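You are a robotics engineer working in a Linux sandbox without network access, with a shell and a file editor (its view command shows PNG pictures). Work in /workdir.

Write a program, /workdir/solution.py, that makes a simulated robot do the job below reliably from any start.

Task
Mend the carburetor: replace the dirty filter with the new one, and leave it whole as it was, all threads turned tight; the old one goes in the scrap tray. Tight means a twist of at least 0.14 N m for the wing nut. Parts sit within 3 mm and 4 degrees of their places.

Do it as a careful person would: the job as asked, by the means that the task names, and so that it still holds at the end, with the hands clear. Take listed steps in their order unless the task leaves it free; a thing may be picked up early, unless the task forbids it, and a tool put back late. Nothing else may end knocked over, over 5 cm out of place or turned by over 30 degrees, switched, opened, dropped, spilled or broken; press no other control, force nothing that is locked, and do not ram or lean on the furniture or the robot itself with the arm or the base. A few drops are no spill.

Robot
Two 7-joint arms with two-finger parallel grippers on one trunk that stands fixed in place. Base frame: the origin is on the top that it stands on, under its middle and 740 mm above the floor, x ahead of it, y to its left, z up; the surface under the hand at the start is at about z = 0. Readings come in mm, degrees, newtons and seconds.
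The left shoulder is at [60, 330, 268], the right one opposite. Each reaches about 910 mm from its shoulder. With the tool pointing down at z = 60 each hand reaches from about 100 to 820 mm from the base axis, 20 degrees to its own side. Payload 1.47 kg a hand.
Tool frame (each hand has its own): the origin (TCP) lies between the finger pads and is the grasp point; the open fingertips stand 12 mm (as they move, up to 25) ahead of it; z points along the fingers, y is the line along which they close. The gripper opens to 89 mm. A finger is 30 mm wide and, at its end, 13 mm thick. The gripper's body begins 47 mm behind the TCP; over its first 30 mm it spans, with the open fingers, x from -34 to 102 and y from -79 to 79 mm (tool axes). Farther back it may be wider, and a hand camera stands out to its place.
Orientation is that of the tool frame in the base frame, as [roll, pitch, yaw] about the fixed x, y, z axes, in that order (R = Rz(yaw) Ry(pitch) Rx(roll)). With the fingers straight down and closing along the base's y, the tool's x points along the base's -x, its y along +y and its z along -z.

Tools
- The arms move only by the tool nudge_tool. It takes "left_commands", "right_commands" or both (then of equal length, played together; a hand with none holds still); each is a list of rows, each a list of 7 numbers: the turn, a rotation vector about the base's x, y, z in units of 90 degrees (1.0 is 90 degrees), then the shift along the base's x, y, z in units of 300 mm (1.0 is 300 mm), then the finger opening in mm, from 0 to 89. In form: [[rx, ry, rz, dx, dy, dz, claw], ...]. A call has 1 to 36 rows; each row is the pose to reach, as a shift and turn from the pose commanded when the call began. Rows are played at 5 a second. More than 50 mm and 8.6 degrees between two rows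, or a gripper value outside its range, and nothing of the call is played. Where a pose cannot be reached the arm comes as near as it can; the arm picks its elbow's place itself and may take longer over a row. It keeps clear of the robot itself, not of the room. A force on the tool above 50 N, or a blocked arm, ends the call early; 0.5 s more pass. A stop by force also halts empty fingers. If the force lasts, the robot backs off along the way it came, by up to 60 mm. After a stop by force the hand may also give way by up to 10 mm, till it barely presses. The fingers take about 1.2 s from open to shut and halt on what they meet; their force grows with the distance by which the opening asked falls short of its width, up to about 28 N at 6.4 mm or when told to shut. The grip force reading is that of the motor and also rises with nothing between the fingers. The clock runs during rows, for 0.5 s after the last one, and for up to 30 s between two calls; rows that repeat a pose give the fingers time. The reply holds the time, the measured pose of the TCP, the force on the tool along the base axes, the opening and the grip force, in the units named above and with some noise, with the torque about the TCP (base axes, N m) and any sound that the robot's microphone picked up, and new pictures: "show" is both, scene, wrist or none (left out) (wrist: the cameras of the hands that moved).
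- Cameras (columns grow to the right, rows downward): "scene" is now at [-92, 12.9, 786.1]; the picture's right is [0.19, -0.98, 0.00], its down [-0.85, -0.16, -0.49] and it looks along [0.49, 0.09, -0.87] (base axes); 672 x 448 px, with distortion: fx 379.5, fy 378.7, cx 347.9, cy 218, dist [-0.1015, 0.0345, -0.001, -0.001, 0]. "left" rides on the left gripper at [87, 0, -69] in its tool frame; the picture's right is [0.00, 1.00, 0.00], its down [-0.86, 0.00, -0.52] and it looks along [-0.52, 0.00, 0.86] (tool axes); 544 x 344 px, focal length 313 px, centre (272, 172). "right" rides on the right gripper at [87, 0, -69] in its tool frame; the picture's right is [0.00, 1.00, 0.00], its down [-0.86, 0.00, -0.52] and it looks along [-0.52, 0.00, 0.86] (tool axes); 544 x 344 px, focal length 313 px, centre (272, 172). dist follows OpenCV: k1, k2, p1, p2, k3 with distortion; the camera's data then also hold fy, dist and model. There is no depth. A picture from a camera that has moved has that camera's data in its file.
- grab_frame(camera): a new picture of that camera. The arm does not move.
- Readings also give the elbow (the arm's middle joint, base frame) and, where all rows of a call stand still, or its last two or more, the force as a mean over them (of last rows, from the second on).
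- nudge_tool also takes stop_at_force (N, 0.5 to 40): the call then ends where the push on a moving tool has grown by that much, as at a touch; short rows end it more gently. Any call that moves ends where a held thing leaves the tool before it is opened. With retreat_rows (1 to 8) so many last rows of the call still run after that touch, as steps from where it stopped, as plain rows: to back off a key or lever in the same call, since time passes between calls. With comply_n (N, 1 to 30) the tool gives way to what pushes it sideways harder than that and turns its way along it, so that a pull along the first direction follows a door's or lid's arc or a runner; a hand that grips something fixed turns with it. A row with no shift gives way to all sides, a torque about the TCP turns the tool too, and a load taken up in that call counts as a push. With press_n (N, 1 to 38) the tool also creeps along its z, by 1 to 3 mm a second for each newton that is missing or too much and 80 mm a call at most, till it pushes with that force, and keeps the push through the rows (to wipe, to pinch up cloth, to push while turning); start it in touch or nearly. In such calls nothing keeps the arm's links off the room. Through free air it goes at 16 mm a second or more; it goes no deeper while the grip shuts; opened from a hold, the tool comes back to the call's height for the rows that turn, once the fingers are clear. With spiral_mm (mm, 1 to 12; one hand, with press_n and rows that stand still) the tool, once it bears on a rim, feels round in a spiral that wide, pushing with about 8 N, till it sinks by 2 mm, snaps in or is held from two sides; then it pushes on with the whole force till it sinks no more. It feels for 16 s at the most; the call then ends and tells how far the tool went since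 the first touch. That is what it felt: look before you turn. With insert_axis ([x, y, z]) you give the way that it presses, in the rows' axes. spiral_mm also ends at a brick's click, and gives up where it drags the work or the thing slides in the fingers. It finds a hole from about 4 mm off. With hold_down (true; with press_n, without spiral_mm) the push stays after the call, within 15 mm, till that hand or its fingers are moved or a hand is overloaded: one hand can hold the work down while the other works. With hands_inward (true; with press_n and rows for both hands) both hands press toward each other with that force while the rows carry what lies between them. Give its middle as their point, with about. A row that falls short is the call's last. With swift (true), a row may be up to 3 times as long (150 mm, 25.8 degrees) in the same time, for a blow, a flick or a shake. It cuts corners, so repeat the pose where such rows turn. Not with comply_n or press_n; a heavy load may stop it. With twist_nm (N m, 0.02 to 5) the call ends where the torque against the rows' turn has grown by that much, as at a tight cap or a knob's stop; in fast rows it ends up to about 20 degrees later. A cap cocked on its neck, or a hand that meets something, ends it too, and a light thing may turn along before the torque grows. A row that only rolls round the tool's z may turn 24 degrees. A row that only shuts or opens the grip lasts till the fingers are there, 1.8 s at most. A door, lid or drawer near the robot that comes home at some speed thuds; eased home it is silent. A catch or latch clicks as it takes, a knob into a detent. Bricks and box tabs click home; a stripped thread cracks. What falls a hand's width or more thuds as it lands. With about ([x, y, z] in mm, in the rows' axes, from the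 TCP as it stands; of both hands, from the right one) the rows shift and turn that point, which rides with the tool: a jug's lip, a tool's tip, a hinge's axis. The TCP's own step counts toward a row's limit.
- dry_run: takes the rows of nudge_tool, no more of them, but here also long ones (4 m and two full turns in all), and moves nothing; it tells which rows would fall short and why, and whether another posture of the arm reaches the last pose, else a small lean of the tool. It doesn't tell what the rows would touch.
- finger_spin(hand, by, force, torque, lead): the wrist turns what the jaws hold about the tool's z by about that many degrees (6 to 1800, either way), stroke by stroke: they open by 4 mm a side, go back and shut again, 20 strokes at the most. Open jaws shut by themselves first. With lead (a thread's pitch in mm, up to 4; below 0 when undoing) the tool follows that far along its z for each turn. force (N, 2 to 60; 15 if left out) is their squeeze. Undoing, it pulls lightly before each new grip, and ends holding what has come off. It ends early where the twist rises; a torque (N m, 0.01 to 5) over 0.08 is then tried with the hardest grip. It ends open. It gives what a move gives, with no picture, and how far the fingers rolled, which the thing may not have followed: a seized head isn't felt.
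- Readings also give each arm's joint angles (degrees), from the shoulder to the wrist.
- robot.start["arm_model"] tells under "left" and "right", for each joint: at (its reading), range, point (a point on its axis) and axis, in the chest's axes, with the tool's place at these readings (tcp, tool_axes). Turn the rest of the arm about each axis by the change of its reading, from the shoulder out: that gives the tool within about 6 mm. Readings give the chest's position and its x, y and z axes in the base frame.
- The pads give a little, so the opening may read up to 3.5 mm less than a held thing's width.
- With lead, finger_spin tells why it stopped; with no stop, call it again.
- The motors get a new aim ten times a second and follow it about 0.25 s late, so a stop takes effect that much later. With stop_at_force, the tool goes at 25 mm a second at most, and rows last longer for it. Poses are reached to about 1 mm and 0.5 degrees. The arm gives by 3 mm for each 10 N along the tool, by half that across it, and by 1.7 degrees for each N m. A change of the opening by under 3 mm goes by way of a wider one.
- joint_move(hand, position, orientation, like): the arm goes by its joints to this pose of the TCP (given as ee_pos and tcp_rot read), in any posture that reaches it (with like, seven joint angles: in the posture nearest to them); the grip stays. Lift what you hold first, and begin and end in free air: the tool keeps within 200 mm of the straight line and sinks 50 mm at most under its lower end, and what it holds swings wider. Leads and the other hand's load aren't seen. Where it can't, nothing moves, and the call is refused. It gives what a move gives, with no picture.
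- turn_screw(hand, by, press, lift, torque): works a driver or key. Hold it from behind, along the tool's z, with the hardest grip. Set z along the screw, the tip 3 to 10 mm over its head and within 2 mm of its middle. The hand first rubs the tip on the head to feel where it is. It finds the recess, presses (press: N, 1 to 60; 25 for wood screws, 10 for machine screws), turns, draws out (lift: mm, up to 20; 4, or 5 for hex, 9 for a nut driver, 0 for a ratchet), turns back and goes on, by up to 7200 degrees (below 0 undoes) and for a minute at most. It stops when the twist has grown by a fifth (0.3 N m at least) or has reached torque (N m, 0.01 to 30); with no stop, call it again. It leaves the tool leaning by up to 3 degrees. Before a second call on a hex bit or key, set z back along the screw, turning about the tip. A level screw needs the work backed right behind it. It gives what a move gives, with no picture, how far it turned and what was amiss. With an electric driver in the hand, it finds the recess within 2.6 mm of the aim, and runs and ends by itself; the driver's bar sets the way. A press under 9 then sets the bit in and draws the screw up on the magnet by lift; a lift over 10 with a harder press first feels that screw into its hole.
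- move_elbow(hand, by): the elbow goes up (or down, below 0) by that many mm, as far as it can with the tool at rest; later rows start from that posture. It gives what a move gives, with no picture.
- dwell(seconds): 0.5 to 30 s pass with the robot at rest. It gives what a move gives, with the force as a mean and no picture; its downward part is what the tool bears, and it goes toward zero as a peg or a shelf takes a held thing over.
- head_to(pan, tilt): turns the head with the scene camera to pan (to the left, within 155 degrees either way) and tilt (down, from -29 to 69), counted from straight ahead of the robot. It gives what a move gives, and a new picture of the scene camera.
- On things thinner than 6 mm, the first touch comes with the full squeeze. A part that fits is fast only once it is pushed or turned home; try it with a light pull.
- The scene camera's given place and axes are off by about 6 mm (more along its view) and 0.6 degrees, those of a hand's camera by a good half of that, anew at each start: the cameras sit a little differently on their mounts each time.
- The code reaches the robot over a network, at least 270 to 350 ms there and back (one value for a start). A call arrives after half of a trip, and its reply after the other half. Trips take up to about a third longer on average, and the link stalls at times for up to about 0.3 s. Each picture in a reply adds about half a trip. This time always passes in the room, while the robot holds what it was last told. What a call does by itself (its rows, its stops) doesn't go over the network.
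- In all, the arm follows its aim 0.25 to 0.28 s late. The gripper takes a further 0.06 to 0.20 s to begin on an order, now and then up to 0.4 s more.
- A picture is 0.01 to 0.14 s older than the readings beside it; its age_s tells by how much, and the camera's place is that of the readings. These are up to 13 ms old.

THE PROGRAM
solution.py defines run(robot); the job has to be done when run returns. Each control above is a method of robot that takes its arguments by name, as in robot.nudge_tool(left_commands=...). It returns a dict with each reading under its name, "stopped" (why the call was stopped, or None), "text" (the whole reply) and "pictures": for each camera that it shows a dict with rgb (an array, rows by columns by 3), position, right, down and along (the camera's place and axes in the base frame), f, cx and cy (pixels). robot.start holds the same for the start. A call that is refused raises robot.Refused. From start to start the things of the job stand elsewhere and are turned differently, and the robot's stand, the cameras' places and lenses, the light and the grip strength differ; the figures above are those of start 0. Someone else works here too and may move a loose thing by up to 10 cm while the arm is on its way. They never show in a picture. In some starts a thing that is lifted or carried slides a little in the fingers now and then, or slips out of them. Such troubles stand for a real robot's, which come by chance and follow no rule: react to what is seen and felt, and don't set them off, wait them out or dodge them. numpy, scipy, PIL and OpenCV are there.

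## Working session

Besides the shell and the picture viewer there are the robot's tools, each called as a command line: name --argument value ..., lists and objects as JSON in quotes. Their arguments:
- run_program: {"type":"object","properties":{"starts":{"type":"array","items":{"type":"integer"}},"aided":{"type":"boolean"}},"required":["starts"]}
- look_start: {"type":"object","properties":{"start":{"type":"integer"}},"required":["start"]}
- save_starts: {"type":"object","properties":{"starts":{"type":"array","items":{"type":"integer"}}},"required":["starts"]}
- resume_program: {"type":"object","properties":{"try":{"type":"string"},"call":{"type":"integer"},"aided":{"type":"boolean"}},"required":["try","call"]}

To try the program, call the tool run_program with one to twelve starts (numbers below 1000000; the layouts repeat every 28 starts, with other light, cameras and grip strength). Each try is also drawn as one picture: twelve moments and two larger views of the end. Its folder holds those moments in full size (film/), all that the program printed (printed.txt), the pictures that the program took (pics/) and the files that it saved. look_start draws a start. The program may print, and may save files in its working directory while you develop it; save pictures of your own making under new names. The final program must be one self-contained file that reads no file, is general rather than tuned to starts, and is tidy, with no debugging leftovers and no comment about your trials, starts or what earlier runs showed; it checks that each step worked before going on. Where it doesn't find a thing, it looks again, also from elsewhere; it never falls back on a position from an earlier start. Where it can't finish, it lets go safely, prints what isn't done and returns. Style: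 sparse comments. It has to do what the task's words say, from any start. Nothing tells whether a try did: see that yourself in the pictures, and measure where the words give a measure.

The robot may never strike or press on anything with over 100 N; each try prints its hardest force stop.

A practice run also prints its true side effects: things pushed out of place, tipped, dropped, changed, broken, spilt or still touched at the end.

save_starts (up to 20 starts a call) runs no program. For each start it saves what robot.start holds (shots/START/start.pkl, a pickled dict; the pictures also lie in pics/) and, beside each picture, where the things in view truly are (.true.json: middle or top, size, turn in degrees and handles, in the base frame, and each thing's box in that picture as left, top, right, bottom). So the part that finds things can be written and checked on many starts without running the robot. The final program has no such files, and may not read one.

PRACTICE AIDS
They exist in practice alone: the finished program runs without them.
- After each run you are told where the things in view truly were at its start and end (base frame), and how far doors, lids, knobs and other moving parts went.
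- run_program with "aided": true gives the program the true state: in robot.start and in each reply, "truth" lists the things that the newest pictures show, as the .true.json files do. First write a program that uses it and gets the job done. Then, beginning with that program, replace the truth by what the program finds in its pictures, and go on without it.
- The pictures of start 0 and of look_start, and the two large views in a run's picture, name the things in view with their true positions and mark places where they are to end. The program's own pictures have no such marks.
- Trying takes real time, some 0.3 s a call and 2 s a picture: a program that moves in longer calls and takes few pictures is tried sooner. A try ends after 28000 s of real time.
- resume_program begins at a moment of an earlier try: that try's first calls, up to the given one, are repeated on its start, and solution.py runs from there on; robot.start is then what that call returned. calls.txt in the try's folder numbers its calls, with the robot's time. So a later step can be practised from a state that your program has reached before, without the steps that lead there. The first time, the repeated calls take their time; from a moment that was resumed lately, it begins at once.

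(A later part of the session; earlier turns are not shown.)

```bash
cd /workdir && ls && wc -l dev/core.py dev/debug.py && cat dev/build.sh && sed -n 1,420p dev/core.py
```

```text
__pycache__
dev
pics
runs
shots
solution.py
start0
 1016 dev/core.py
   70 dev/debug.py
 1086 total
#!/bin/bash
cd /workdir; cat dev/core.py dev/debug.py "$@" > solution.py; python -m py_compile solution.py
"""Change the carburetor's air filter. Millimetres and degrees, base frame."""
import math

import cv2
import numpy as np
from scipy.optimize import least_squares
from scipy.spatial.transform import Rotation

UP = np.array([0.0, 0.0, 1.0])
FLAT = np.array([1.0, 1.0, 0.0])
NONE = np.zeros(3)
LEVEL = np.eye(3)
DOWN = np.diag([-1.0, 1.0, -1.0])
RNG = np.random.default_rng(0)

# Heights of the carburetor's seats and of the tray's floor above the bench.
PAN, LID_SEAT, NUT_SEAT, STUD_TOP, TRAY_FLOOR = 98.0, 143.0, 174.0, 183.0, 4.0
PITCH = 1.25
NUT_GRIP = 27.5
SOLID = -1000
TRAVEL = 260.0


class Slipped(Exception):
    """This attempt went wrong; the part has to be looked for again."""


class Stuck(Exception):
    """The job cannot go on."""


# ---------------------------------------------------------------- geometry

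def norm(v):
    return np.linalg.norm(v, axis=-1)


def unit(angle):
    a = np.radians(angle)
    return np.stack([np.cos(a), np.sin(a), 0 * a], -1)


def heading(v):
    return math.degrees(math.atan2(v[1], v[0]))


def near(angle, to, period=360):
    return to + (angle - to + period / 2) % period - period / 2


def ramp(x, zero, one):
    return np.clip((x - zero) / (one - zero), 0, 1)


def turned(vector):
    return Rotation.from_rotvec(vector, degrees=True).as_matrix()


def rotvec(turn):
    return Rotation.from_matrix(turn).as_rotvec(degrees=True)


def rz(angle):
    return turned(np.multiply.outer(angle, UP))


def lean_of(axis):
    """The turn vector that tips the vertical onto this axis."""
    side = np.cross(UP, axis)
    return side / (norm(side) + 1e-12) * math.degrees(math.acos(np.clip(axis[2], -1, 1)))


def attitude(yaw, lean):
    return turned(lean) @ rz(yaw) @ DOWN


def yaw_and_lean(axes, about):
    lean = lean_of(-axes[:, 2])
    return near(heading(turned(-lean) @ -axes[:, 0]), about), lean


def grid(centre, reach, step, first=LEVEL[0], second=LEVEL[1]):
    a, b = np.meshgrid(*[np.arange(-reach, reach + step / 2, step)] * 2)
    return centre + np.outer(a, first) + np.outer(b, second)


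def circle(radius, z, count=24):
    return radius * unit(np.arange(count) * 360 / count) + z * UP


def freedom(shifts=(), turns=()):
    return np.array([np.r_[s, NONE] for s in shifts] + [np.r_[NONE, t] for t in turns])


# ---------------------------------------------------------------- parts
# An edge sample is a point, a tangent, the normals of the two faces, and 1 if it also shows as a crease.

def normals_of(outline):
    side = np.roll(outline, -1, 0) - outline
    return np.c_[side[:, 1], -side[:, 0]] / norm(side)[:, None]


def lathe(profile, corners, step, crease=1):
    normals = normals_of(np.array(profile, float))
    rows = []
    for i in corners:
        r, z = profile[i]
        for out in circle(1, 0, round(2 * math.pi * r / step)):
            faces = [n[0] * out + n[1] * UP for n in (normals[i - 1], normals[i])]
            rows.append(np.r_[r * out + z * UP, np.cross(UP, out), faces[0], faces[1], crease])
    return np.array(rows)


def prism(outline, low, high, step, sides, corners, crease=1, axes=LEVEL):
    outline = np.array(outline, float)
    normals = np.c_[normals_of(outline), np.zeros(len(outline))]
    lines = [(np.r_[outline[i], low], np.r_[outline[i], high], normals[i - 1], normals[i]) for i in corners]
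    lines += [(np.r_[outline[i], z], np.r_[outline[(i + 1) % len(outline)], z], normals[i], end)
              for i in sides for z, end in ((low, -UP), (high, UP))]
    rows = []
    for a, b, n1, n2 in lines:
        count = max(1, round(norm(b - a) / step))
        for f in (np.arange(count) + 0.5) / count:
            rows.append(np.r_[(np.array([a + f * (b - a), (b - a) / norm(b - a), n1, n2]) @ axes).ravel(), crease])
    return np.array(rows)


class Part:
    """A thing's looks and how to hold it. Its origin is the middle of its underside."""

    def __init__(self, name, edges, tone, face, colour, rings, grips=(), opening=0):
        self.name, self.edges, self.tone = name, np.vstack(edges).astype(np.float32), tone
        self.face, self.colour = np.array(face, np.float32), colour
        self.rings = rings      # its bulk, as inner radius, outer radius and top
        self.radius, self.height = np.max(rings, 0)[1:]
        self.grips, self.opening = grips, opening       # TCP, tool axes and the width held
        self.pos, self.turn = None, LEVEL

    @property
    def tilt(self):
        return norm(lean_of(self.turn[:, 2]))


def make_lid():
    profile = [(0, 0), (86, 0), (86, 5), (83.1, 7.3), (24, 15), (22.5, 28.6), (20.2, 31), (0, 31)]
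    grips = [(40 * UP, rz(a) @ DOWN, 43.5) for a in range(0, 360, 15)]
    return Part('lid', [lathe(profile, (1, 2, 3), 5), lathe(profile, (5, 6), 2.5)], 'any',
                np.vstack([circle(74, 8), circle(40, 13, 12)]), 'grey',
                [(SOLID, 86, 9), (SOLID, 55, 13), (SOLID, 23, 31)], grips, 75)


def make_filter(name, tone, colour, profile, crease):
    grips = [(69.3 * unit(a) + 46 * UP, rz(a + side) @ DOWN, 21) for a in range(0, 360, 15) for side in (-90, 90)]
    return Part(name, [lathe(profile, range(len(profile)), 4, crease)], tone,
                circle(69.5, 49.6, 40), colour, [(59, 80, 50)], grips, 52)


def make_nut():
    wing = [(7.5, 3.5), (13.8, 5.9), (18.8, 12.8), (17.7, 18.8), (12, 19), (6.2, 10.7)]
    edges = [lathe([(3.2, 0), (7.3, 0), (7.3, 10), (3.2, 10)], (1, 2, 3), 1.2),
             prism(circle(7.3, 0, 20)[:, :2], 0, 10, 1.2, (), range(20), 0)]
    edges += [prism(wing, -1.6, 1.6, 1.2, range(5), range(1, 5), 1, np.array([[s, 0, 0], UP, LEVEL[1]]))
              for s in (-1, 1)]
    face = [(s * x, 0, z) for s in (-1, 1) for x, z in ((5, 9), (9, 9), (12, 12), (15, 12), (15, 16))]
    return Part('wing nut', edges, 'any', face, 'grey', [(SOLID, 19, 19)],
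                [(NUT_GRIP * UP, rz(a) @ DOWN, 14.5) for a in (0, 180)], 48)


def make_tray():
    rim = prism(115 * np.array([(1, 1), (-1, 1), (-1, -1), (1, -1)]), 0, 35, 6, range(4), (), 0)
    return Part('scrap tray', [rim], 'yellow', grid(TRAY_FLOOR * UP, 90, 36), 'yellow',
                [(111, 116, 35), (SOLID, 116, TRAY_FLOOR)])


# ---------------------------------------------------------------- seeing

class View:
    def __init__(self, picture, mount=np.zeros(6), hidden=()):
        self.picture = picture
        self.focal = picture['f'], picture.get('fy', picture['f'])
        self.centre = picture['cx'] - 0.5, picture['cy'] - 0.5
        self.dist = np.array(picture.get('dist', np.zeros(5)), float)
        self.rgb = cv2.GaussianBlur(picture['rgb'].astype(np.float32), (0, 0), 0.6)
        self.remount(mount)
        self.clear = np.zeros(self.rgb.shape[:2], np.float32)
        self.clear[2:-2, 2:-2] = 1
        for solid in hidden:
            cv2.fillConvexPoly(self.clear, cv2.convexHull(np.stack(self.pixels(solid), -1).astype(np.int32)), 0)
        self.maps = {}

    def remount(self, error):
        axes = np.array([self.picture[k] for k in ('right', 'down', 'along')], float)
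        self.eye = self.picture['position'] + error[:3] @ axes
        self.axes = turned(-error[3:]) @ axes

    def lens(self, x, y):
        if self.dist.any():
            k1, k2, p1, p2, k3 = map(float, self.dist)
            r2 = np.minimum(x * x + y * y, 3)
            gain = 1 + r2 * (k1 + r2 * (k2 + r2 * k3))
            x, y = (x * gain + 2 * p1 * x * y + p2 * (r2 + 2 * x * x),
                    y * gain + 2 * p2 * x * y + p1 * (r2 + 2 * y * y))
        return tuple((a * f + c).astype(np.float32) for a, f, c in zip((x, y), self.focal, self.centre))

    def pixels(self, points):
        q = (points - self.eye) @ self.axes.T
        depth = np.maximum(q[..., 2], 5)
        return self.lens(q[..., 0] / depth, q[..., 1] / depth)

    def sample(self, image, points):
        return cv2.remap(image, *(np.atleast_2d(a) for a in self.pixels(points)), cv2.INTER_LINEAR)

    def tone(self, name):
        if name not in self.maps:
            r, g, b = cv2.split(self.rgb)
            red, blue = np.log((r + 6) / (g + 6)), np.log((b + 6) / (g + 6))
            self.maps.update(
                any=np.log(self.rgb + 25) / 1.7,
                red=(r - g) / 100,
                orange=ramp(red, 0.2, 0.5) * ramp(red - blue, 0.3, 0.6),
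                yellow=ramp(red - blue, 0.25, 0.6) * ramp(red, -0.2, 0.05) * ramp(red, 0.55, 0.35),
                grey=ramp(red + blue, -0.5, -0.1) * ramp(red - blue, 0.7, 0.4),
                green=ramp(red + blue, -0.15, -0.35) * ramp(red, 0, -0.15))
        return self.maps[name]

    def field(self, name, blur):
        """Edge strength and doubled edge direction, as two channels."""
        if (name, 0) not in self.maps:
            gx, gy = (np.atleast_3d(cv2.Scharr(self.tone(name), -1, *d, scale=1 / 32)) for d in ((1, 0), (0, 1)))
            field = np.stack([(gy * gy - gx * gx).sum(2), -2 * (gx * gy).sum(2)], -1)
            size = np.sqrt(norm(field)) + 1e-6
            self.maps[name, 0] = field * (self.clear / (size * (size + 0.06)))[..., None]
        if (name, blur) not in self.maps:
            self.maps[name, blur] = cv2.GaussianBlur(self.maps[name, 0], (0, 0), blur)
        return self.maps[name, blur]

    def match(self, part, blur, centres, turns, skip=1):
        """For each pose: how well each edge and face sample agrees with the picture, and how much each counts."""
        point, tangent, n1, n2, crease = np.split(part.edges[::skip], (3, 6, 9, 12), 1)
        to_camera = (self.axes @ turns).astype(np.float32)
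        offset = ((centres - self.eye) @ self.axes.T).astype(np.float32)
        eye = -np.einsum('nij,ni->nj', to_camera, offset)
        facing1, facing2 = (eye @ n.T - (n * point).sum(1) for n in (n1, n2))
        open_on = np.clip(np.minimum(facing1, facing2) * (4 / norm(eye))[:, None], 0, 1)
        shown = (facing1 * facing2 < 0) + open_on * crease.T

        def spin(vectors):
            return (to_camera.reshape(-1, 3) @ vectors.T).reshape(len(centres), 3, -1)

        def flatten(points):
            q = spin(points) + offset[..., None]
            depth = np.maximum(q[:, 2], 5)
            return q[:, 0] / depth, q[:, 1] / depth

        x, y = flatten(point)
        t = spin(tangent)
        tx, ty = t[:, 0] - x * t[:, 2], t[:, 1] - y * t[:, 2]
        length2 = tx * tx + ty * ty + 1e-6
        at, on_face = self.lens(x, y), self.lens(*flatten(part.face))
        field = cv2.remap(self.field(part.tone, blur), *at, cv2.INTER_LINEAR)
        return ((field[..., 0] * (tx * tx - ty * ty) + field[..., 1] * 2 * tx * ty) / length2,
                shown * np.sqrt(np.minimum(length2, 1)) * cv2.remap(self.clear, *at, cv2.INTER_NEAREST),
                cv2.remap(self.tone(part.colour), *on_face, cv2.INTER_LINEAR),
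                cv2.remap(self.clear, *on_face, cv2.INTER_NEAREST))


def score(views, part, blur, centres, turns, skip=1):
    total = np.zeros(len(centres))
    for view in views:
        for i in range(0, len(centres), 500):
            edge, weight, colour, clear = view.match(part, blur, centres[i:i + 500], turns[i:i + 500], skip)
            total[i:i + 500] += (edge * weight).mean(1) * max(1, blur / 2) + 0.08 * ((colour - 0.4) * clear).mean(1)
    return total / len(views)


def climb(views, part, centre, turn, free, blurs):
    """Cross-entropy search. Each row of free is a shift and a turn of one standard deviation."""
    mean, root, pivot = np.zeros(len(free)), np.eye(len(free)), turn[:, 2] * part.height / 2

    def poses(x):
        step = np.atleast_2d(x) @ free
        spin = turned(step[:, 3:])
        return centre + pivot + step[:, :3] - spin @ pivot, spin @ turn

    for blur in np.repeat(blurs, 2 * len(free)):
        x = mean + RNG.standard_normal((20 * len(free), len(free))) @ root.T
        best = x[np.argsort(-score(views, part, blur, *poses(x)))[:len(x) // 5]]
        spread = 0.6 * (best - mean).T @ (best - mean) / len(best) + 0.4 * root @ root.T
        mean, root = best.mean(0), np.linalg.cholesky(spread + 1e-8 * np.eye(len(free)))
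    return tuple(a[0] for a in poses(mean))


class Fit:
    def __init__(self, views, part, pos, turn):
        self.pos, self.turn = pos, turn
        self.score = score(views, part, 0.7, pos[None], turn[None])[0]
        edge, weight, colour, clear = (np.hstack(a) for a in zip(*(
            view.match(part, 0.7, pos[None], turn[None]) for view in views)))
        self.edges = ((edge > 0.2) * weight).sum() / (weight.sum() + 1e-6)
        self.colour = (colour * clear).sum() / (clear.sum() + 1e-6)
        self.seen = clear.mean()

    def good(self, edges=0.6, seen=0.5):
        return self.edges > edges and self.colour > 0.45 and self.seen > seen


def locate(views, part, centres, turns, free, tries=1):
    """Fits reached from the most promising of the given poses, best first."""
    centres = np.atleast_2d(centres)
    turns = np.broadcast_to(turns, (len(centres), 3, 3))
    reach = np.abs(free[:, :3]).max() * views[0].focal[0] / norm(centres.mean(0) - views[0].eye)
    blurs = [b for b in (8, 4, 2) if b < reach] + [1.2, 0.7]
    promise = score(views, part, blurs[0], centres, turns, 3)
    fits = []
    for _ in range(min(tries, len(centres))):
        i = promise.argmax()
        fits.append(Fit(views, part, *climb(views, part, centres[i], turns[i], free, blurs)))
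        alike = (turns * turns[i]).sum((1, 2)) > 2.7
        promise[alike & (norm(centres - centres[i]) < part.radius / 3)] = -np.inf
    return sorted(fits, key=lambda fit: -fit.score)


# ---------------------------------------------------------------- moving

def fingertip(width):
    return math.sqrt(55 ** 2 - (width / 2 - 8.9) ** 2) - 30


def gripper_points(width):
    """Points on the gripper's underside, in the tool frame."""
    tip, y = fingertip(width), width / 2
    finger = [(y, tip), (y + 13, tip), (y + 20, tip - 25), (y + 28, -25), (max(y + 35, 55), -40)]
    return np.vstack([[(x, s * y, z) for x in (-15, 0, 15) for s in (-1, 1) for y, z in finger],
                      [(x, y, z) for x in (50, 80, 110) for y in (-24, 0, 24) for z in (-45, -90)],
                      circle(42, -47, 12), circle(52, -110, 12), circle(55, -200, 12)])


class Hand:
    def __init__(self, robot, side):
        self.robot, self.side = robot, side
        self.sign = 1 if side == 'right' else -1
        self.shoulder = np.array([60.0, -330.0 * self.sign, 268.0])
        self.mount = np.zeros(6)
        self.held = None
        self.read(robot.start)
        self.claw, self.parked = self.width, False
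        self.adopt(self.mid_yaw(self.pos))

    def read(self, reply):
        self.pos = np.array(reply[self.side + '_ee_pos'], float)
        self.axes = Rotation.from_euler('xyz', reply[self.side + '_tcp_rot'], degrees=True).as_matrix()
        self.width = reply[self.side + '_gripper_width']
        if self.held:
            self.held.pos, self.held.turn = self.pos + self.axes @ self.offset, self.axes @ self.twist
        return reply['stopped']

    def adopt(self, about):
        """Take the measured pose for the commanded one."""
        self.aim = self.pos
        self.yaw, self.lean = yaw_and_lean(self.axes, about)

    def hold(self, part):
        self.held, self.offset, self.twist = part, (part.pos - self.pos) @ self.axes, self.axes.T @ part.turn

    def mid_yaw(self, pos):
        """The yaw that puts the last joint in the middle of its range."""
        return heading(pos - self.shoulder) - 180 * self.sign

    def elbow(self, pos, axes):
        """How far the elbow stands behind the shoulder; infinite out of reach."""
        out = pos - 150 * axes[:, 2] - self.shoulder
        r, z = norm(out[:2]) - 76, out[2] + 97
        span = math.hypot(r, z)
        if r < 110 or span > 625:
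            return math.inf
        angle = math.atan2(z, r) + math.acos((298 ** 2 + span ** 2 - 351 ** 2) / (2 * 298 * span))
        return -298 * math.cos(angle) * out[0] / norm(out[:2])

    def send(self, rows, **options):
        self.parked = False
        rows = [[float(x) for x in (*turn / 90, *shift / 300, self.claw)] for turn, shift in rows]
        return self.read(self.robot.nudge_tool(**{self.side + '_commands': rows}, **options))

    def grip(self, claw):
        self.claw = claw
        if claw:
            self.held = None
        self.send([(NONE, NONE)] * 2)

    def move(self, to=None, yaw=None, lean=None, step=35.0, swing=8.0, pivot=NONE, arc=False, **options):
        """Bring the tool's point pivot to a place, straight or round the shoulder. Tells why it stopped, if it did."""
        yaw0, lean0 = self.yaw, self.lean
        start = self.aim + attitude(yaw0, lean0) @ pivot
        to = start if to is None else to
        spin, tip = 0 if yaw is None else yaw - yaw0, NONE if lean is None else lean - lean0
        a, b = (start - self.shoulder) * FLAT, (to - self.shoulder) * FLAT
        sweep = near(heading(b) - heading(a), 0)

        def pose(f):
            point = start + f * (to - start)
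            if arc:
                out = (norm(a) + f * (norm(b) - norm(a))) * unit(heading(a) + f * sweep)
                point = self.shoulder * FLAT + out + point[2] * UP
            return point - attitude(yaw0 + f * spin, lean0 + f * tip) @ pivot, yaw0 + f * spin, lean0 + f * tip

        count = max(1, math.ceil(norm(to - start) / step), math.ceil((abs(spin) + norm(tip)) / swing))
        path = [pose(f) for f in np.arange(1, count + 1) / count]
        for chunk in (path[i:i + 35] for i in range(0, count, 35)):
            before, turn = self.aim, attitude(self.yaw, self.lean)
            rows = [(rotvec(attitude(y, t) @ turn.T), p - before) for p, y, t in chunk]
            stopped = self.send(rows + rows[-1:], **options)
            self.aim, yaw, lean = chunk[-1]
            if stopped and 'as much as was asked' in stopped and 'stop_at_force' in options:
                way = (self.aim - before) / norm(self.aim - before)
                self.aim = before + way * ((self.pos - before) @ way)
            elif stopped or 'press_n' in options or norm(self.pos - self.aim) > 5:
                self.adopt((self.yaw + yaw) / 2)
                stopped = stopped or ('press_n' not in options and 'fell short')
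            else:
                self.aim = self.aim + 0.2 * (self.pos - self.aim)
```

```bash
cd /workdir && sed -n 420,1100p dev/core.py
```

```text
                self.aim = self.aim + 0.2 * (self.pos - self.aim)
                self.yaw, self.lean = yaw, lean
            if stopped:
                if self.held and 'left the tool' in stopped:
                    raise Slipped(f'the {self.held.name} slipped out')
                return stopped
        return None

    def go(self, *args, **options):
        stopped = self.move(*args, **options)
        if stopped:
            raise Slipped(stopped)

    def touch(self, to, force, step=5.0, **options):
        return bool(self.move(to, step=step, stop_at_force=force, **options))

    def rise(self, height=TRAVEL):
        if self.aim[2] < height - 15:
            self.go(self.aim * FLAT + height * UP)

    def travel(self, to, axes):
        """Up, across and down, unless it is only a small correction."""
        yaw, lean = yaw_and_lean(axes, self.mid_yaw(to))
        if norm((to - self.aim) * FLAT) > 25 or abs(yaw - self.yaw) + norm(lean - self.lean) > 20:
            self.rise()
            self.go(to * FLAT + max(TRAVEL, to[2]) * UP, yaw, lean, arc=True)
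        if norm(to - self.aim) > 2 or abs(yaw - self.yaw) + norm(lean - self.lean) > 0.5:
            self.go(to, yaw, lean)

    def park(self):
        if self.parked:
            return
        self.rise(320)
        pos, yaw = self.shoulder * FLAT + 410 * unit(-35 * self.sign) + 380 * UP, -105.0 * self.sign
        angles = Rotation.from_matrix(attitude(yaw, NONE)).as_euler('xyz', degrees=True)
        self.read(self.robot.joint_move(hand=self.side, position=pos.tolist(), orientation=angles.tolist(),
                                        like=[-35, -10, 0, 105, 0, 90, -110]))
        self.adopt(yaw)
        if norm(self.pos - pos) < 5:
            self.aim, self.yaw, self.lean, self.parked = pos, yaw, NONE, True

    def look(self, hidden=()):
        tip, y = fingertip(self.width), self.width / 2
        outline = (-1, 1.5), (9, 1.5), (16, -18), (30, -40), (-1, -45)
        fingers = [np.array([(x, s * (y + dy), tip + dz) for x in (-16, 16) for dy, dz in outline]) @ self.axes.T
                   + self.pos for s in (-1, 1)]
        picture = self.robot.grab_frame(camera=self.side)['pictures'][self.side]
        return View(picture, self.mount, [*fingers, *hidden])


# ---------------------------------------------------------------- the job

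class Job:
    def __init__(self, robot):
        self.robot = robot
        self.right, self.left = Hand(robot, 'right'), Hand(robot, 'left')
        self.lid, self.nut, self.tray = make_lid(), make_nut(), make_tray()
        self.old = make_filter('dirty filter', 'any', 'grey', [(59.3, 0), (80, 0), (80, 49.4), (59.3, 49.4)], 1)
        self.new = make_filter('new filter', 'red', 'orange',
                               [(59.3, 43.8), (79.5, 43.8), (79.5, 49.6), (59.3, 49.6)], 0)
        self.stud = None

    # ---- room to move

    def bulk(self, points, ignore):
        """For everything on the bench: how far the points are beside it, and how far above it."""
        posts = [(NONE, 55, 900), (self.right.shoulder, 70, 330), (self.left.shoulder, 70, 330),
                 (self.stud, 87, PAN + 6), (self.stud, 5, STUD_TOP)]
        for centre, radius, top in posts:
            yield norm((points - centre) * FLAT) - radius, points[:, 2] - top
        for part in (self.lid, self.nut, self.tray, self.old, self.new):
            if part is not ignore and part.pos is not None:
                local = (points - part.pos) @ part.turn
                r = np.abs(local[:, :2]).max(1) if part is self.tray else norm(local[:, :2])
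                for inner, outer, top in part.rings:
                    yield np.maximum(inner - r, r - outer), local[:, 2] - top if part.tilt < 90 else -local[:, 2]

    def clearance(self, points, ignore):
        gaps = [np.maximum(beside, 4 * above) for beside, above in self.bulk(points, ignore)]
        return np.min(gaps + [4 * points[:, 2]], 0)

    def ground(self, points, ignore):
        tops = [np.where(beside < 0, -above, 0) for beside, above in self.bulk(points * FLAT, ignore)]
        return np.max(tops, 0).clip(0)

    def cost(self, hand, pos, axes, opening, ignore):
        yaw, lean = yaw_and_lean(axes, hand.mid_yaw(pos))
        gaps = self.clearance(pos + gripper_points(opening) @ axes.T, ignore)
        elbow = max(hand.elbow(pos, axes), hand.elbow(pos * FLAT + TRAVEL * UP, axes))
        if gaps.min() < 3 or abs(yaw - hand.mid_yaw(pos)) > 160 - norm(lean) / 2 or norm(lean) > 60:
            return math.inf
        return 40 * (ramp(gaps, 30, 0) ** 2).sum() + 0.1 * max(0, elbow - 110) ** 2 + 0.2 * abs(yaw - hand.yaw)

    def free_spot(self, part):
        """A place on the bare bench, on the right arm's side of the carburetor."""
        points = grid(self.stud, 600, 5)
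        side = round(math.sqrt(len(points)))
        green = self.scene().sample(self.scene_view.tone('green'), points.reshape(side, side, 3))
        bare = (cv2.medianBlur(green, 3) > 0.5) & (self.clearance(points, part) > 0).reshape(side, side)
        room = 5 * cv2.distanceTransform(bare.astype(np.uint8), cv2.DIST_L2, 5).ravel() - part.radius
        away, reach = norm(points - self.stud), norm((points - self.right.shoulder) * FLAT)
        fits = (room > 15) & (away > 215) & (reach > 260) & (reach < 560) & (points[:, 1] < self.stud[1])
        if not fits.any():
            raise Stuck(f'no room on the bench for the {part.name}')
        merit = np.minimum(room, 60) + np.minimum(reach, 340) - 0.15 * away
        return points[np.where(fits, merit, -np.inf).argmax()]

    # ---- finding things

    def scene(self):
        self.scene_view = View(self.robot.grab_frame(camera='scene')['pictures']['scene'])
        return self.scene_view

    def overviews(self):
        """Pictures of the bench from the head, turned another way each time."""
        self.left.park()
        self.right.park()
        yield self.scene()
        for pan in (-35, 35, 0):
            yield View(self.robot.head_to(pan=pan, tilt=62)['pictures']['scene'])

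    def level_fits(self, views, part, around, reach, heights, tries=3):
        centres = np.vstack([grid(around * FLAT + z * UP, reach, 10) for z in heights])
        if part is self.tray:
            return locate(views, part, np.repeat(centres, 3, 0), rz(RNG.uniform(0, 90, 3 * len(centres))),
                          freedom(8 * LEVEL[:2], [8 * UP]), tries)
        return locate(views, part, centres, rz(heading(part.turn[:, 0])), freedom(8 * LEVEL[:2]), tries)

    def tilted_fits(self, views, part, around, reach, count=60000):
        tilt = RNG.uniform(0, 1, count) ** 1.5 * 90
        turns = turned(tilt[:, None] * unit(RNG.uniform(0, 360, count))) @ rz(heading(part.turn[:, 0]))
        middle = around * FLAT + RNG.uniform(-reach, reach, (count, 3)) * FLAT
        base = np.where(norm(middle - self.stud) < 130, RNG.uniform(0, STUD_TOP, count), RNG.uniform(0, 15, count))
        middle[:, 2] = base + part.radius * np.sin(np.radians(tilt)) + part.height / 2 * turns[:, 2, 2]
        centres = middle - part.height / 2 * turns[:, :, 2]
        return locate(views, part, centres, turns, freedom(8 * LEVEL, 8 * turns_free(LEVEL)), 6)

    def nut_fits(self, views, around, reach, count=20000):
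        """The nut is tried, standing and lying, wherever the picture is busy."""
        view = views[0]
        points = grid(around * FLAT, reach, 4)
        points = np.vstack([points, points + np.outer(self.ground(points, self.nut), UP)])
        blur = round(6 * view.focal[0] / norm(around - view.eye), 1)
        busy = cv2.GaussianBlur(norm(view.field('any', 0.7)), (0, 0), blur) - norm(view.field('any', blur))
        chance = view.sample(busy, (points + 8 * UP).reshape(-1, round(math.sqrt(len(points) / 2)), 3)).ravel()
        chance = chance.clip(0).astype(float) ** 3 * (points[:, 2] < 200) + 1e-12
        middle = points[RNG.choice(len(points), count, p=chance / chance.sum())] + RNG.normal(0, 2, (count, 3)) * FLAT
        tilt, roll, lift = np.array([(0, 0, 0), (0, 0, 0), (120, 0, 11.3), (90, 16, 7.3), (90, -16, 7.3)])[
            RNG.integers(0, 5, count)].T
        turns = rz(RNG.uniform(0, 360, count)) @ turned(np.outer(tilt, LEVEL[0])) @ rz(roll)
        centres = middle + np.outer(lift, UP) - 8 * turns[:, :, 2] * FLAT
        return locate(views, self.nut, centres, turns, freedom(3 * LEVEL[:2], [10 * UP]), 8)

    def search(self, views, part, around, reach):
        if part is self.nut:
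            return self.nut_fits(views, around, reach)
        heights = {self.tray: [0], self.lid: [0, LID_SEAT]}.get(part, [0, PAN])
        fits = self.level_fits(views, part, around, reach, heights)
        if part is not self.tray and not fits[0].good(0.8):
            fits += self.tilted_fits(views, part, around, reach)
        return sorted(fits, key=lambda fit: -fit.score)

    def guesses(self, part):
        if part.pos is not None:
            yield part.pos * FLAT + self.ground(part.pos[None], part) * UP
        for view in self.overviews():
            yield from (fit.pos for fit in self.search([view], part, self.stud, 450)[:2] if fit.good(0.45))
        yield from sorted(grid(self.stud, 340, 170), key=lambda p: norm(p - self.stud))

    def hover(self, hand, target, avoid=()):
        """Take a picture of this place from above, at a yaw unlike those to avoid."""
        options = []
        for yaw in range(0, 360, 15):
            axes = attitude(yaw, NONE)
            pos = target * FLAT + (0.45 * (TRAVEL + 69 - target[2]) - 87) * axes[:, 0] + TRAVEL * UP
            sight = np.linspace(target + 60 * UP, pos + axes @ [87, 0, -69], 20)
            cost = self.cost(hand, pos, axes, 80, None) + 10 * (self.clearance(sight, None) < 15).sum()
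            options.append((cost + sum(3 * max(0, 80 - abs(near(yaw - a, 0))) for a in avoid), pos, axes))
        cost, pos, axes = min(options, key=lambda option: option[0])
        if cost > 1000:
            return None
        hand.claw = 80
        hand.travel(pos, axes)
        return hand.look()

    def find(self, hand, part):
        for guess in self.guesses(part):
            part.pos, yaws, views = None, [], []
            for _ in range(3):
                view = self.hover(hand, guess, yaws)
                if view is None:
                    break
                views.insert(0, view)
                fit = self.search(views, part, guess, 150)[0]
                if not fit.good(0.45, 0.25):
                    break
                if norm((fit.pos - guess) * FLAT) > 60:
                    guess, views = fit.pos, []
                elif self.settle(views, part, fit):
                    return
                else:
                    guess = fit.pos
                    yaws.append(hand.yaw)
        raise Stuck(f'the {part.name} is not to be found')

    def settle(self, views, part, fit):
        """Accept a fit: one view will do for a thing that stands level, a tilted one takes two."""
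        standing = fit.turn[2, 2] > 0.9999 and fit.good(0.7)
        if part is not self.tray and not (part is self.nut and standing and fit.pos[2] < 5):
            turns = 2 * (LEVEL if part is self.nut else turns_free(fit.turn))
            loose = locate(views, part, fit.pos, fit.turn, freedom(2 * LEVEL, turns))[0]
            if not (standing and fit.pos[2] < 5 and loose.turn[2, 2] > 0.999 and loose.pos[2] < 2.5):
                fit = loose
        if not fit.good() or (len(views) < 2 and fit.turn[2, 2] < 0.997):
            return False
        part.pos, part.turn = fit.pos, fit.turn
        return True

    def track(self, hand, part, hidden=()):
        """Follow a part that may have been pushed along the bench. Tells how far it is from where it was."""
        free = freedom(3 * LEVEL[:2], [5 * UP] if part in (self.nut, self.tray) else [])
        fit = locate([hand.look(hidden)], part, grid(part.pos, 40, 3), part.turn, free, 2)[0]
        if not fit.good(seen=0.15):
            raise Slipped(f'the {part.name} is no longer there')
        moved = norm(fit.pos - part.pos)
        part.pos, part.turn = fit.pos, fit.turn
        return moved

    def check_hold(self, hand):
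        """Measure how the part sits between the pads."""
        part, (x, y, z) = hand.held, hand.axes.T
        if hand.width < 8:
            raise Slipped(f'the {part.name} slipped out')
        view = hand.look()
        turns = [6 * y, 6 * z] if part is self.nut else [2 * y]
        seeds = grid(part.pos, 20, 1.5, x, z)
        fit = locate([view], part, seeds, part.turn, freedom([1.5 * x, y, 1.5 * z], turns), 3)[0]
        if not fit.good(0.5, 0.15):
            raise Slipped(f'the {part.name} sits badly in the hand')
        part.pos, part.turn = fit.pos, fit.turn
        hand.hold(part)

    def calibrate(self, hand, part, poses, known):
        """Find how the hand's camera sits on its mount from views of a part on the stud, and the stud if unknown."""
        views, seen = [], []
        for yaw, height in poses:
            hand.travel(self.stud - 10 * unit(yaw) + height * UP, attitude(yaw, NONE))
            view = hand.look()
            fit = locate([view], part, grid(part.pos, 40, 4), LEVEL, freedom(4 * LEVEL), 2)[0]
            if not fit.good():
                return None
            if not known:
                self.stud = fit.pos * FLAT
                part.pos = self.stud + part.pos[2] * UP
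            views.append(view)
            seen.append(view.axes @ (fit.pos - view.eye))

        def errors(x):
            stud = part.pos + np.r_[x[6:], 0]
            rows = [x / [4, 4, 4, 0.3, 0.3, 0.3, *[0.1 if known else 10] * 2]]
            for view, spot in zip(views, seen):
                view.remount(x[:6])
                rows.append((view.axes @ (stud - view.eye) - spot) / [0.25, 0.25, 0.5])
            return np.concatenate(rows)

        x = least_squares(errors, np.zeros(8), loss='soft_l1').x
        if np.abs(errors(x)).max() > 8:
            return None
        hand.mount = x[:6]
        if not known:
            self.stud = self.stud + np.r_[x[6:], 0]
        return views

    def survey(self):
        hand = self.right
        for view in self.overviews():
            fit = self.level_fits([view], self.lid, np.array([300, 0, 0]), 500, [LID_SEAT])[0]
            if not fit.good() or hand.elbow(fit.pos, DOWN) > 200:
                continue
            self.lid.pos, self.stud = fit.pos, fit.pos * FLAT
            for part in (self.new, self.tray):
                fit = self.level_fits([view], part, self.stud, 450, [0])[0]
                if fit.good():
                    part.pos, part.turn = fit.pos, fit.turn
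            mid = hand.mid_yaw(self.stud)
            poses = [(mid + 125, 310), (mid + 35, 245), (mid - 55, 300), (mid - 145, 245)]
            views = self.calibrate(hand, self.lid, poses, False)
            if views and self.nut_on_stud(views, NUT_SEAT):
                self.lid.pos, self.old.pos = self.stud + LID_SEAT * UP, self.stud + PAN * UP
                return
            hand.park()
        raise Stuck('the carburetor and its wing nut are not to be found')

    # ---- picking and placing

    def pick(self, hand, part):
        def placed(grip):
            return part.pos + part.turn @ grip[0], part.turn @ grip[1]

        for _ in range(4):
            cost, grip = min(((self.cost(hand, *placed(g), part.opening, part), g) for g in part.grips),
                             key=lambda option: option[0])
            if cost == math.inf:
                raise Stuck(f'the {part.name} is out of reach')
            pos, axes = placed(grip)
            hand.claw = part.opening
            hand.travel(pos - 55 * axes[:, 2], axes)
            if self.track(hand, part) < 4:
                break
        else:
            raise Slipped(f'the {part.name} does not keep still')
        pos, axes = placed(grip)
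        hand.travel(pos - 40 * axes[:, 2], axes)
        if hand.touch(pos, 6):
            raise Slipped(f'the fingers met something above the {part.name}')
        hand.grip(0)
        if abs(hand.width - grip[2]) > 4:
            raise Slipped(f'missed the {part.name}')
        part.pos = part.pos + hand.axes[:, 1] * ((hand.pos - pos) @ hand.axes[:, 1])
        hand.hold(part)
        hand.go(hand.aim + 15 * part.turn[:, 2] if part.tilt < 45 else hand.aim + 15 * UP, step=5)

    def over(self, hand, goal, yaw):
        """The hand's pose that stands the held part level at the goal."""
        axes = attitude(yaw, NONE)
        tilt = lean_of((axes @ hand.twist)[:, 2])
        if norm(tilt) > 2.5:
            axes = turned(-tilt) @ axes
        return goal - axes @ hand.offset, axes

    def carry(self, hand, goal, above, yaw=None):
        """Bring the held part to a height above the goal. Tells the yaw it is held at."""
        part = hand.held
        if yaw is None:
            def cost(a):
                pos, axes = self.over(hand, goal, a)
                as_it_was = abs(heading((axes @ hand.twist)[:, 0])) if part is self.lid else 0
                return self.cost(hand, pos + 2 * UP, axes, hand.width + 20, part) + as_it_was
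            yaw = min(hand.yaw + np.arange(-180, 180, 15), key=cost)
            if cost(yaw) == math.inf:
                raise Slipped(f'no room to set the {part.name} down')
        pos, axes = self.over(hand, goal, yaw)
        hand.travel(pos * FLAT + TRAVEL * UP, axes)
        self.check_hold(hand)
        if above is not None:
            hand.travel(*self.over(hand, goal + above * UP, yaw))
        return yaw

    def lower(self, hand, goal, yaw, force=4):
        """Set the held part down by feel. Tells how far above the goal it touched."""
        pos, axes = self.over(hand, goal, yaw)
        hand.travel(pos * FLAT + hand.aim[2] * UP, axes)
        if not (hand.aim[2] > pos[2] + 10 and hand.touch(pos + 7 * UP, force + 1)):
            if not hand.touch(pos - 8 * UP, force, 1.5):
                raise Slipped(f'the {hand.held.name} touched nothing')
        return hand.pos[2] - pos[2]

    def release(self, hand):
        hand.grip(max(hand.width + 22, 48 if hand.held is self.nut else 0))
        hand.go(hand.aim - 45 * hand.axes[:, 2], step=20)

    def set_aside(self, hand):
        spot = self.free_spot(hand.held)
        if self.lower(hand, spot, self.carry(hand, spot, 55)) > 12:
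            raise Slipped('the spot is taken')
        self.release(hand)

    def seat(self, hand, height, above):
        goal = self.stud + height * UP
        yaw = self.carry(hand, goal, above)
        self.check_hold(hand)
        self.lower(hand, goal, yaw, 5)
        self.release(hand)

    def scrap(self, hand):
        for _ in range(3):
            goal = self.tray.pos + TRAY_FLOOR * UP
            yaw = self.carry(hand, goal, None)
            rim = [np.vstack([circle(r, z)[[i - 1, i]] for r in (56, 84) for z in (-2, 52)]) for i in range(24)]
            if self.track(hand, self.tray, [self.old.pos + piece @ self.old.turn.T for piece in rim]) < 15:
                break
        hand.travel(*self.over(hand, goal + 45 * UP, yaw))
        self.lower(hand, goal, yaw)
        self.release(hand)

    def recover(self, hand):
        """After a mishap: put down what is still held, and lift the empty hand clear."""
        for _ in range(3):
            try:
                if hand.held:
                    hand.grip(0)
                if hand.held and hand.width > 8:
                    hand.rise()
                    self.set_aside(hand)
                else:
                    hand.grip(min(89, max(hand.width + 22, 48)))
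                hand.rise()
                return
            except Slipped:
                pass
        raise Stuck('the hand cannot get clear')

    def bring(self, hand, part, place, done):
        for _ in range(8):
            try:
                self.find(hand, part)
                if done(part):
                    return
                self.pick(hand, part)
                place(hand)
            except Slipped as mishap:
                print(f'Trying again: {mishap}.')
                self.recover(hand)
        raise Stuck(f'the {part.name} will not go to its place')

    def is_aside(self, part):
        return part.pos[2] < 12 and part.tilt < 5 and norm(part.pos - self.stud) > 110 + part.radius

    def is_scrapped(self, part):
        return np.abs((part.pos - self.tray.pos) @ self.tray.turn)[:2].max() < 40 and part.pos[2] < 10 and part.tilt < 5

    def is_seated(self, part, height):
        return norm(part.pos * FLAT - self.stud) < 2.3 and abs(part.pos[2] - height) < 1.8 and part.tilt < 2

    # ---- the wing nut

    def nut_on_stud(self, views, height):
        yaws, heights = (a.ravel() for a in np.meshgrid(np.arange(0, 180, 3), height + np.arange(-2, 3)))
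        fit = locate(views, self.nut, self.stud + np.outer(heights, UP), rz(yaws),
                     freedom([0.3 * LEVEL[0], 0.3 * LEVEL[1], UP], [2 * UP]))[0]
        if fit.good(0.45):
            self.nut.pos, self.nut.turn = fit.pos, fit.turn
        return fit.good(0.45)

    def grip_nut(self, way):
        """Take the nut by its hub, square to the wings, with room to turn it this way. Tells how much room."""
        hand, nut = self.right, self.nut
        mid = hand.mid_yaw(self.stud)
        yaw = near(heading(nut.turn[:, 0]), mid - 78 * way, 180)
        pos = self.stud + (nut.pos[2] + NUT_GRIP) * UP
        if norm(hand.aim - pos) > 8:
            hand.claw = nut.opening
            hand.travel(pos + 25 * UP, attitude(yaw, NONE))
            if hand.touch(pos, 6):
                raise Slipped('the fingers met the wing nut')
        else:
            hand.grip(nut.opening)
            hand.go(pos, yaw, NONE, swing=22)
        hand.grip(0)
        if not 12 < hand.width < 18:
            raise Slipped('missed the wing nut')
        return 168 - way * (yaw - mid)

    def turn_nut(self, by, slack=0, **options):
        hand, nut = self.right, self.nut
        yaw, z = hand.yaw, nut.pos[2]
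        stopped = hand.move(self.stud + (z + NUT_GRIP + by * PITCH / 360) * UP, yaw + by, **options)
        done = near(hand.yaw, yaw + by / 2) - yaw - slack
        nut.pos, nut.turn = self.stud + (z + done * PITCH / 360) * UP, rz(yaw + done)
        return stopped

    def nut_holds(self):
        hand = self.right
        start = hand.aim
        if not hand.touch(start + 8 * UP, 3.5, 1):
            return False
        hand.go(start)
        return True

    def undo_nut(self):
        hand, nut = self.right, self.nut
        for stroke in range(30):
            slack = 17 if stroke == 0 else 0        # a tight hub slips until the wings meet the pads
            if self.turn_nut(min(self.grip_nut(1), 180 + slack), slack, swing=20):
                raise Slipped('the wing nut did not turn')
            if nut.pos[2] > STUD_TOP - 3 and not self.nut_holds():
                nut.pos = hand.pos - NUT_GRIP * UP
                hand.hold(nut)
                return
        raise Slipped('the wing nut did not come off')

    def start_thread(self):
        hand, nut = self.right, self.nut
        top, mid = self.stud + STUD_TOP * UP, hand.mid_yaw(self.stud)
        for _ in range(3):
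            yaw = self.carry(hand, top, 8, mid + 120)
            self.check_hold(hand)
            if self.lower(hand, top, yaw, 3) > 4:
                raise Slipped('the wing nut touched too high')
            axis = hand.aim + attitude(hand.yaw, hand.lean) @ hand.offset
            hand.move(axis, hand.yaw - 270, rz(-270) @ hand.lean, pivot=hand.offset, press_n=3)
            if self.nut_holds():
                hand.grip(nut.opening)
                return
        raise Slipped('the thread does not catch')

    def tighten(self):
        for _ in range(30):
            near_seat = self.nut.pos[2] < NUT_SEAT + 1.3
            if not self.turn_nut(-min(self.grip_nut(-1), 180), swing=6 if near_seat else 15, twist_nm=0.15):
                continue
            if self.right.yaw - self.right.mid_yaw(self.stud) < -125:
                self.grip_nut(-1)
            if 'torque' in (self.turn_nut(-35, swing=1, twist_nm=0.3) or ''):
                return True
        return False

    def see_nut(self, height):
        """Let go of the nut and measure it on the stud."""
        hand = self.right
        hand.grip(70)
        hand.go(self.stud + (height + 50) * UP, lean=NONE)
        view = hand.look()
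        return view if self.nut_on_stud([view], height) else None

    def take_nut_off(self):
        hand, nut = self.right, self.nut
        for _ in range(4):
            try:
                self.undo_nut()
                self.set_aside(hand)
                break
            except Slipped as mishap:
                print(f'Trying again: {mishap}.')
                threaded = hand.held is None
                self.recover(hand)
                if not (threaded and self.see_nut(nut.pos[2])):
                    break
        self.bring(hand, nut, self.set_aside, self.is_aside)

    def put_nut_on(self):
        hand, nut = self.right, self.nut
        for _ in range(8):
            try:
                self.find(hand, nut)
                if nut.pos[2] < NUT_SEAT - 5 or norm(nut.pos * FLAT - self.stud) > 3:
                    self.pick(hand, nut)
                    self.start_thread()
                    if not self.see_nut(STUD_TOP - 2):
                        raise Slipped('the wing nut is not on the stud')
                tight = self.tighten()
                if tight and self.see_nut(NUT_SEAT) and nut.pos[2] < NUT_SEAT + 1.5:
                    return
                self.take_nut_off()
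            except Slipped as mishap:
                print(f'Trying again: {mishap}.')
                self.recover(hand)
        raise Stuck('the wing nut will not tighten on its seat')

    # ---- the steps

    def take_lid_off(self):
        self.bring(self.right, self.lid, self.set_aside, self.is_aside)

    def scrap_old_filter(self):
        hand = self.left
        self.right.park()
        self.find(hand, self.tray)
        mid = hand.mid_yaw(self.stud)
        self.calibrate(hand, self.old, [(mid - 90, 300), (mid - 30, TRAVEL)], True)
        self.bring(hand, self.old, self.scrap, self.is_scrapped)
        hand.park()

    def fit_new_filter(self):
        self.bring(self.right, self.new, lambda hand: self.seat(hand, PAN, 18), lambda part: self.is_seated(part, PAN))

    def put_lid_on(self):
        self.bring(self.right, self.lid, lambda hand: self.seat(hand, LID_SEAT, 45),
                   lambda part: self.is_seated(part, LID_SEAT))

    def stand_clear(self):
        for hand in (self.right, self.left):
            if hand.claw == 0:
                self.recover(hand)
            hand.park()


def turns_free(turn):
    return turn.T[:2]


def run(robot):
    job = Job(robot)
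    steps = [('find the carburetor', job.survey), ('take the wing nut off', job.take_nut_off),
             ('take the lid off', job.take_lid_off), ('scrap the dirty filter', job.scrap_old_filter),
             ('fit the new filter', job.fit_new_filter), ('put the lid on', job.put_lid_on),
             ('tighten the wing nut', job.put_nut_on)]
    try:
        while steps:
            steps[0][1]()
            steps.pop(0)
    except (Stuck, Slipped, robot.Refused) as reason:
        print(f'Stopped: {reason}. Not done: {", ".join(name for name, _ in steps)}.')
    try:
        job.stand_clear()
    except (Stuck, Slipped, robot.Refused) as reason:
        print(f'The hands are not clear: {reason}.')
```

```bash
cd /workdir && cat dev/debug.py
```

```text
# ======== practice overlay ========
import pickle, time, functools
np.set_printoptions(precision=1, suppress=True, linewidth=200)
DBG = dict(n=0, truth={}, t=0, last=None)
NAMES = {'lid': 'air cleaner top', 'scrap tray': 'air scrap'}
def true_pose(part):
    t = DBG['truth'].get(NAMES.get(part.name, part.name))
    if not t: return ''
    if 'centre' not in t: return f"TRUE err {part.pos - np.array(t['top']) * FLAT}" if part.pos is not None else ''
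    mid = part.pos + part.turn[:, 2] * part.height / 2 if part.pos is not None else NONE
    return f"TRUE {t['centre']} yaw {t['yaw']} tilt {t['tilt']} err {mid - t['centre']}"
class Spy:
    def __init__(s, robot): s._r = robot; s.start = robot.start; s.Refused = robot.Refused
    def __getattr__(s, name):
        fn = getattr(s._r, name)
        def call(**kw):
            r = fn(**kw)
            DBG['truth'] = {t['name']: t for t in r.get('truth') or []}
            if name in ('grab_frame', 'head_to'):
                cam = kw.get('camera', 'scene'); l = DBG['last'] or s.start
                d = dict(r['pictures'][cam], cam=cam, truth=r.get('truth'))
                if cam != 'scene':
                    h = getattr(DBG['job'], cam); d.update(p=h.pos, R=h.axes, width=h.width, mount=h.mount)
                pickle.dump(d, open(f"{DBG['n']:03d}_{cam}.pkl", 'wb')); print('  pic', DBG['n'], cam); DBG['n'] += 1
            else:
                DBG['last'] = r
                side = kw.get('hand') or ('left' if 'left_commands' in kw else 'right')
                rows = kw.get(side + '_commands', [])
                opts = {k: v for k, v in kw.items() if not k.endswith('commands') and k not in ('hand', 'position', 'orientation', 'like')}
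                j = np.round(r[side + '_joint angles']).astype(int)
                h = getattr(DBG['job'], side)
                ax = Rotation.from_euler('xyz', r[side + '_tcp_rot'], degrees=True).as_matrix(); yaw, lean = yaw_and_lean(ax, h.mid_yaw(np.array(r[side + '_ee_pos'])))
                print('  .', side[0], name[:5], len(rows), opts or '', r[side + '_ee_pos'], f'a{yaw:.0f} l{norm(lean):.0f} w', r[side + '_gripper_width'], 'F', np.array(r.get(side + '_mean force', r[side + '_force'])), 'Mz', r[side + '_moment'][2], 'j3', j[2], 'j7', j[6], 'el', round(r[side + '_elbow'][0]), 't', r['t'])
                if r[side + '_elbow'][0] < -90: print('  !! ELBOW', r[side + '_elbow'])
                std = ('t:', 'left_', 'right_', 'chest', 'head', 'right joints', 'left joints', 'pictures', 'stops so far', 'hardest press')
                for l in r['text'].split('\n'):
                    if not l.startswith(std): print('     >>', l[:170])
            return r
        return call
def _wrap(name):
    fn = getattr(Job, name)
    def w(self, *a, **k):
        parts = [x for x in a if isinstance(x, Part)] or [x.held for x in a if isinstance(x, Hand) and x.held] or ([self.nut] if 'nut' in name else [])
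        t0 = time.time()
        try: out = fn(self, *a, **k)
        except Exception as e:
            print(f'{name} RAISED {e!r}'); raise
        txt = ''
        if isinstance(out, list) and out and isinstance(out[0], Fit):
            txt = ' | '.join(f'{f.pos} t{norm(lean_of(f.turn[:, 2])):.0f} e{f.edges:.2f} c{f.colour:.2f} s{f.seen:.2f} sc{f.score:.2f}' for f in out[:3])
            print(' ', name, parts[0].name if parts else '', txt, f'{time.time() - t0:.1f}s'); return out
        if parts:
            p = parts[0]; f = DBG.get('fit')
            txt = f'{p.name} {p.pos} yaw {heading(p.turn[:, 0]):.0f} tilt {p.tilt:.1f} ' + (f'e{f.edges:.2f} c{f.colour:.2f} s{f.seen:.2f} ' if f else '') + true_pose(p)
        if name == 'check_hold': txt += f' off {a[0].offset}'
        if name == 'calibrate': txt = f'{a[0].side} mount {np.round(a[0].mount, 2).tolist()} stud {np.round(self.stud, 2).tolist()}'
        print(name, '' if out is None or isinstance(out, (list, View)) else np.round(out, 1), txt)
        return out
    setattr(Job, name, w)
for _n in 'search find settle track check_hold calibrate nut_on_stud free_spot lower nut_holds tighten recover'.split(): _wrap(_n)
_locate = locate
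def locate(*a, **k):
    out = _locate(*a, **k); DBG['fit'] = out[0]; return out
_init = Job.__init__
def _init2(self, robot): DBG['job'] = self; _init(self, robot)
Job.__init__ = _init2
_run = run
def run(robot): _run(Spy(robot))
```

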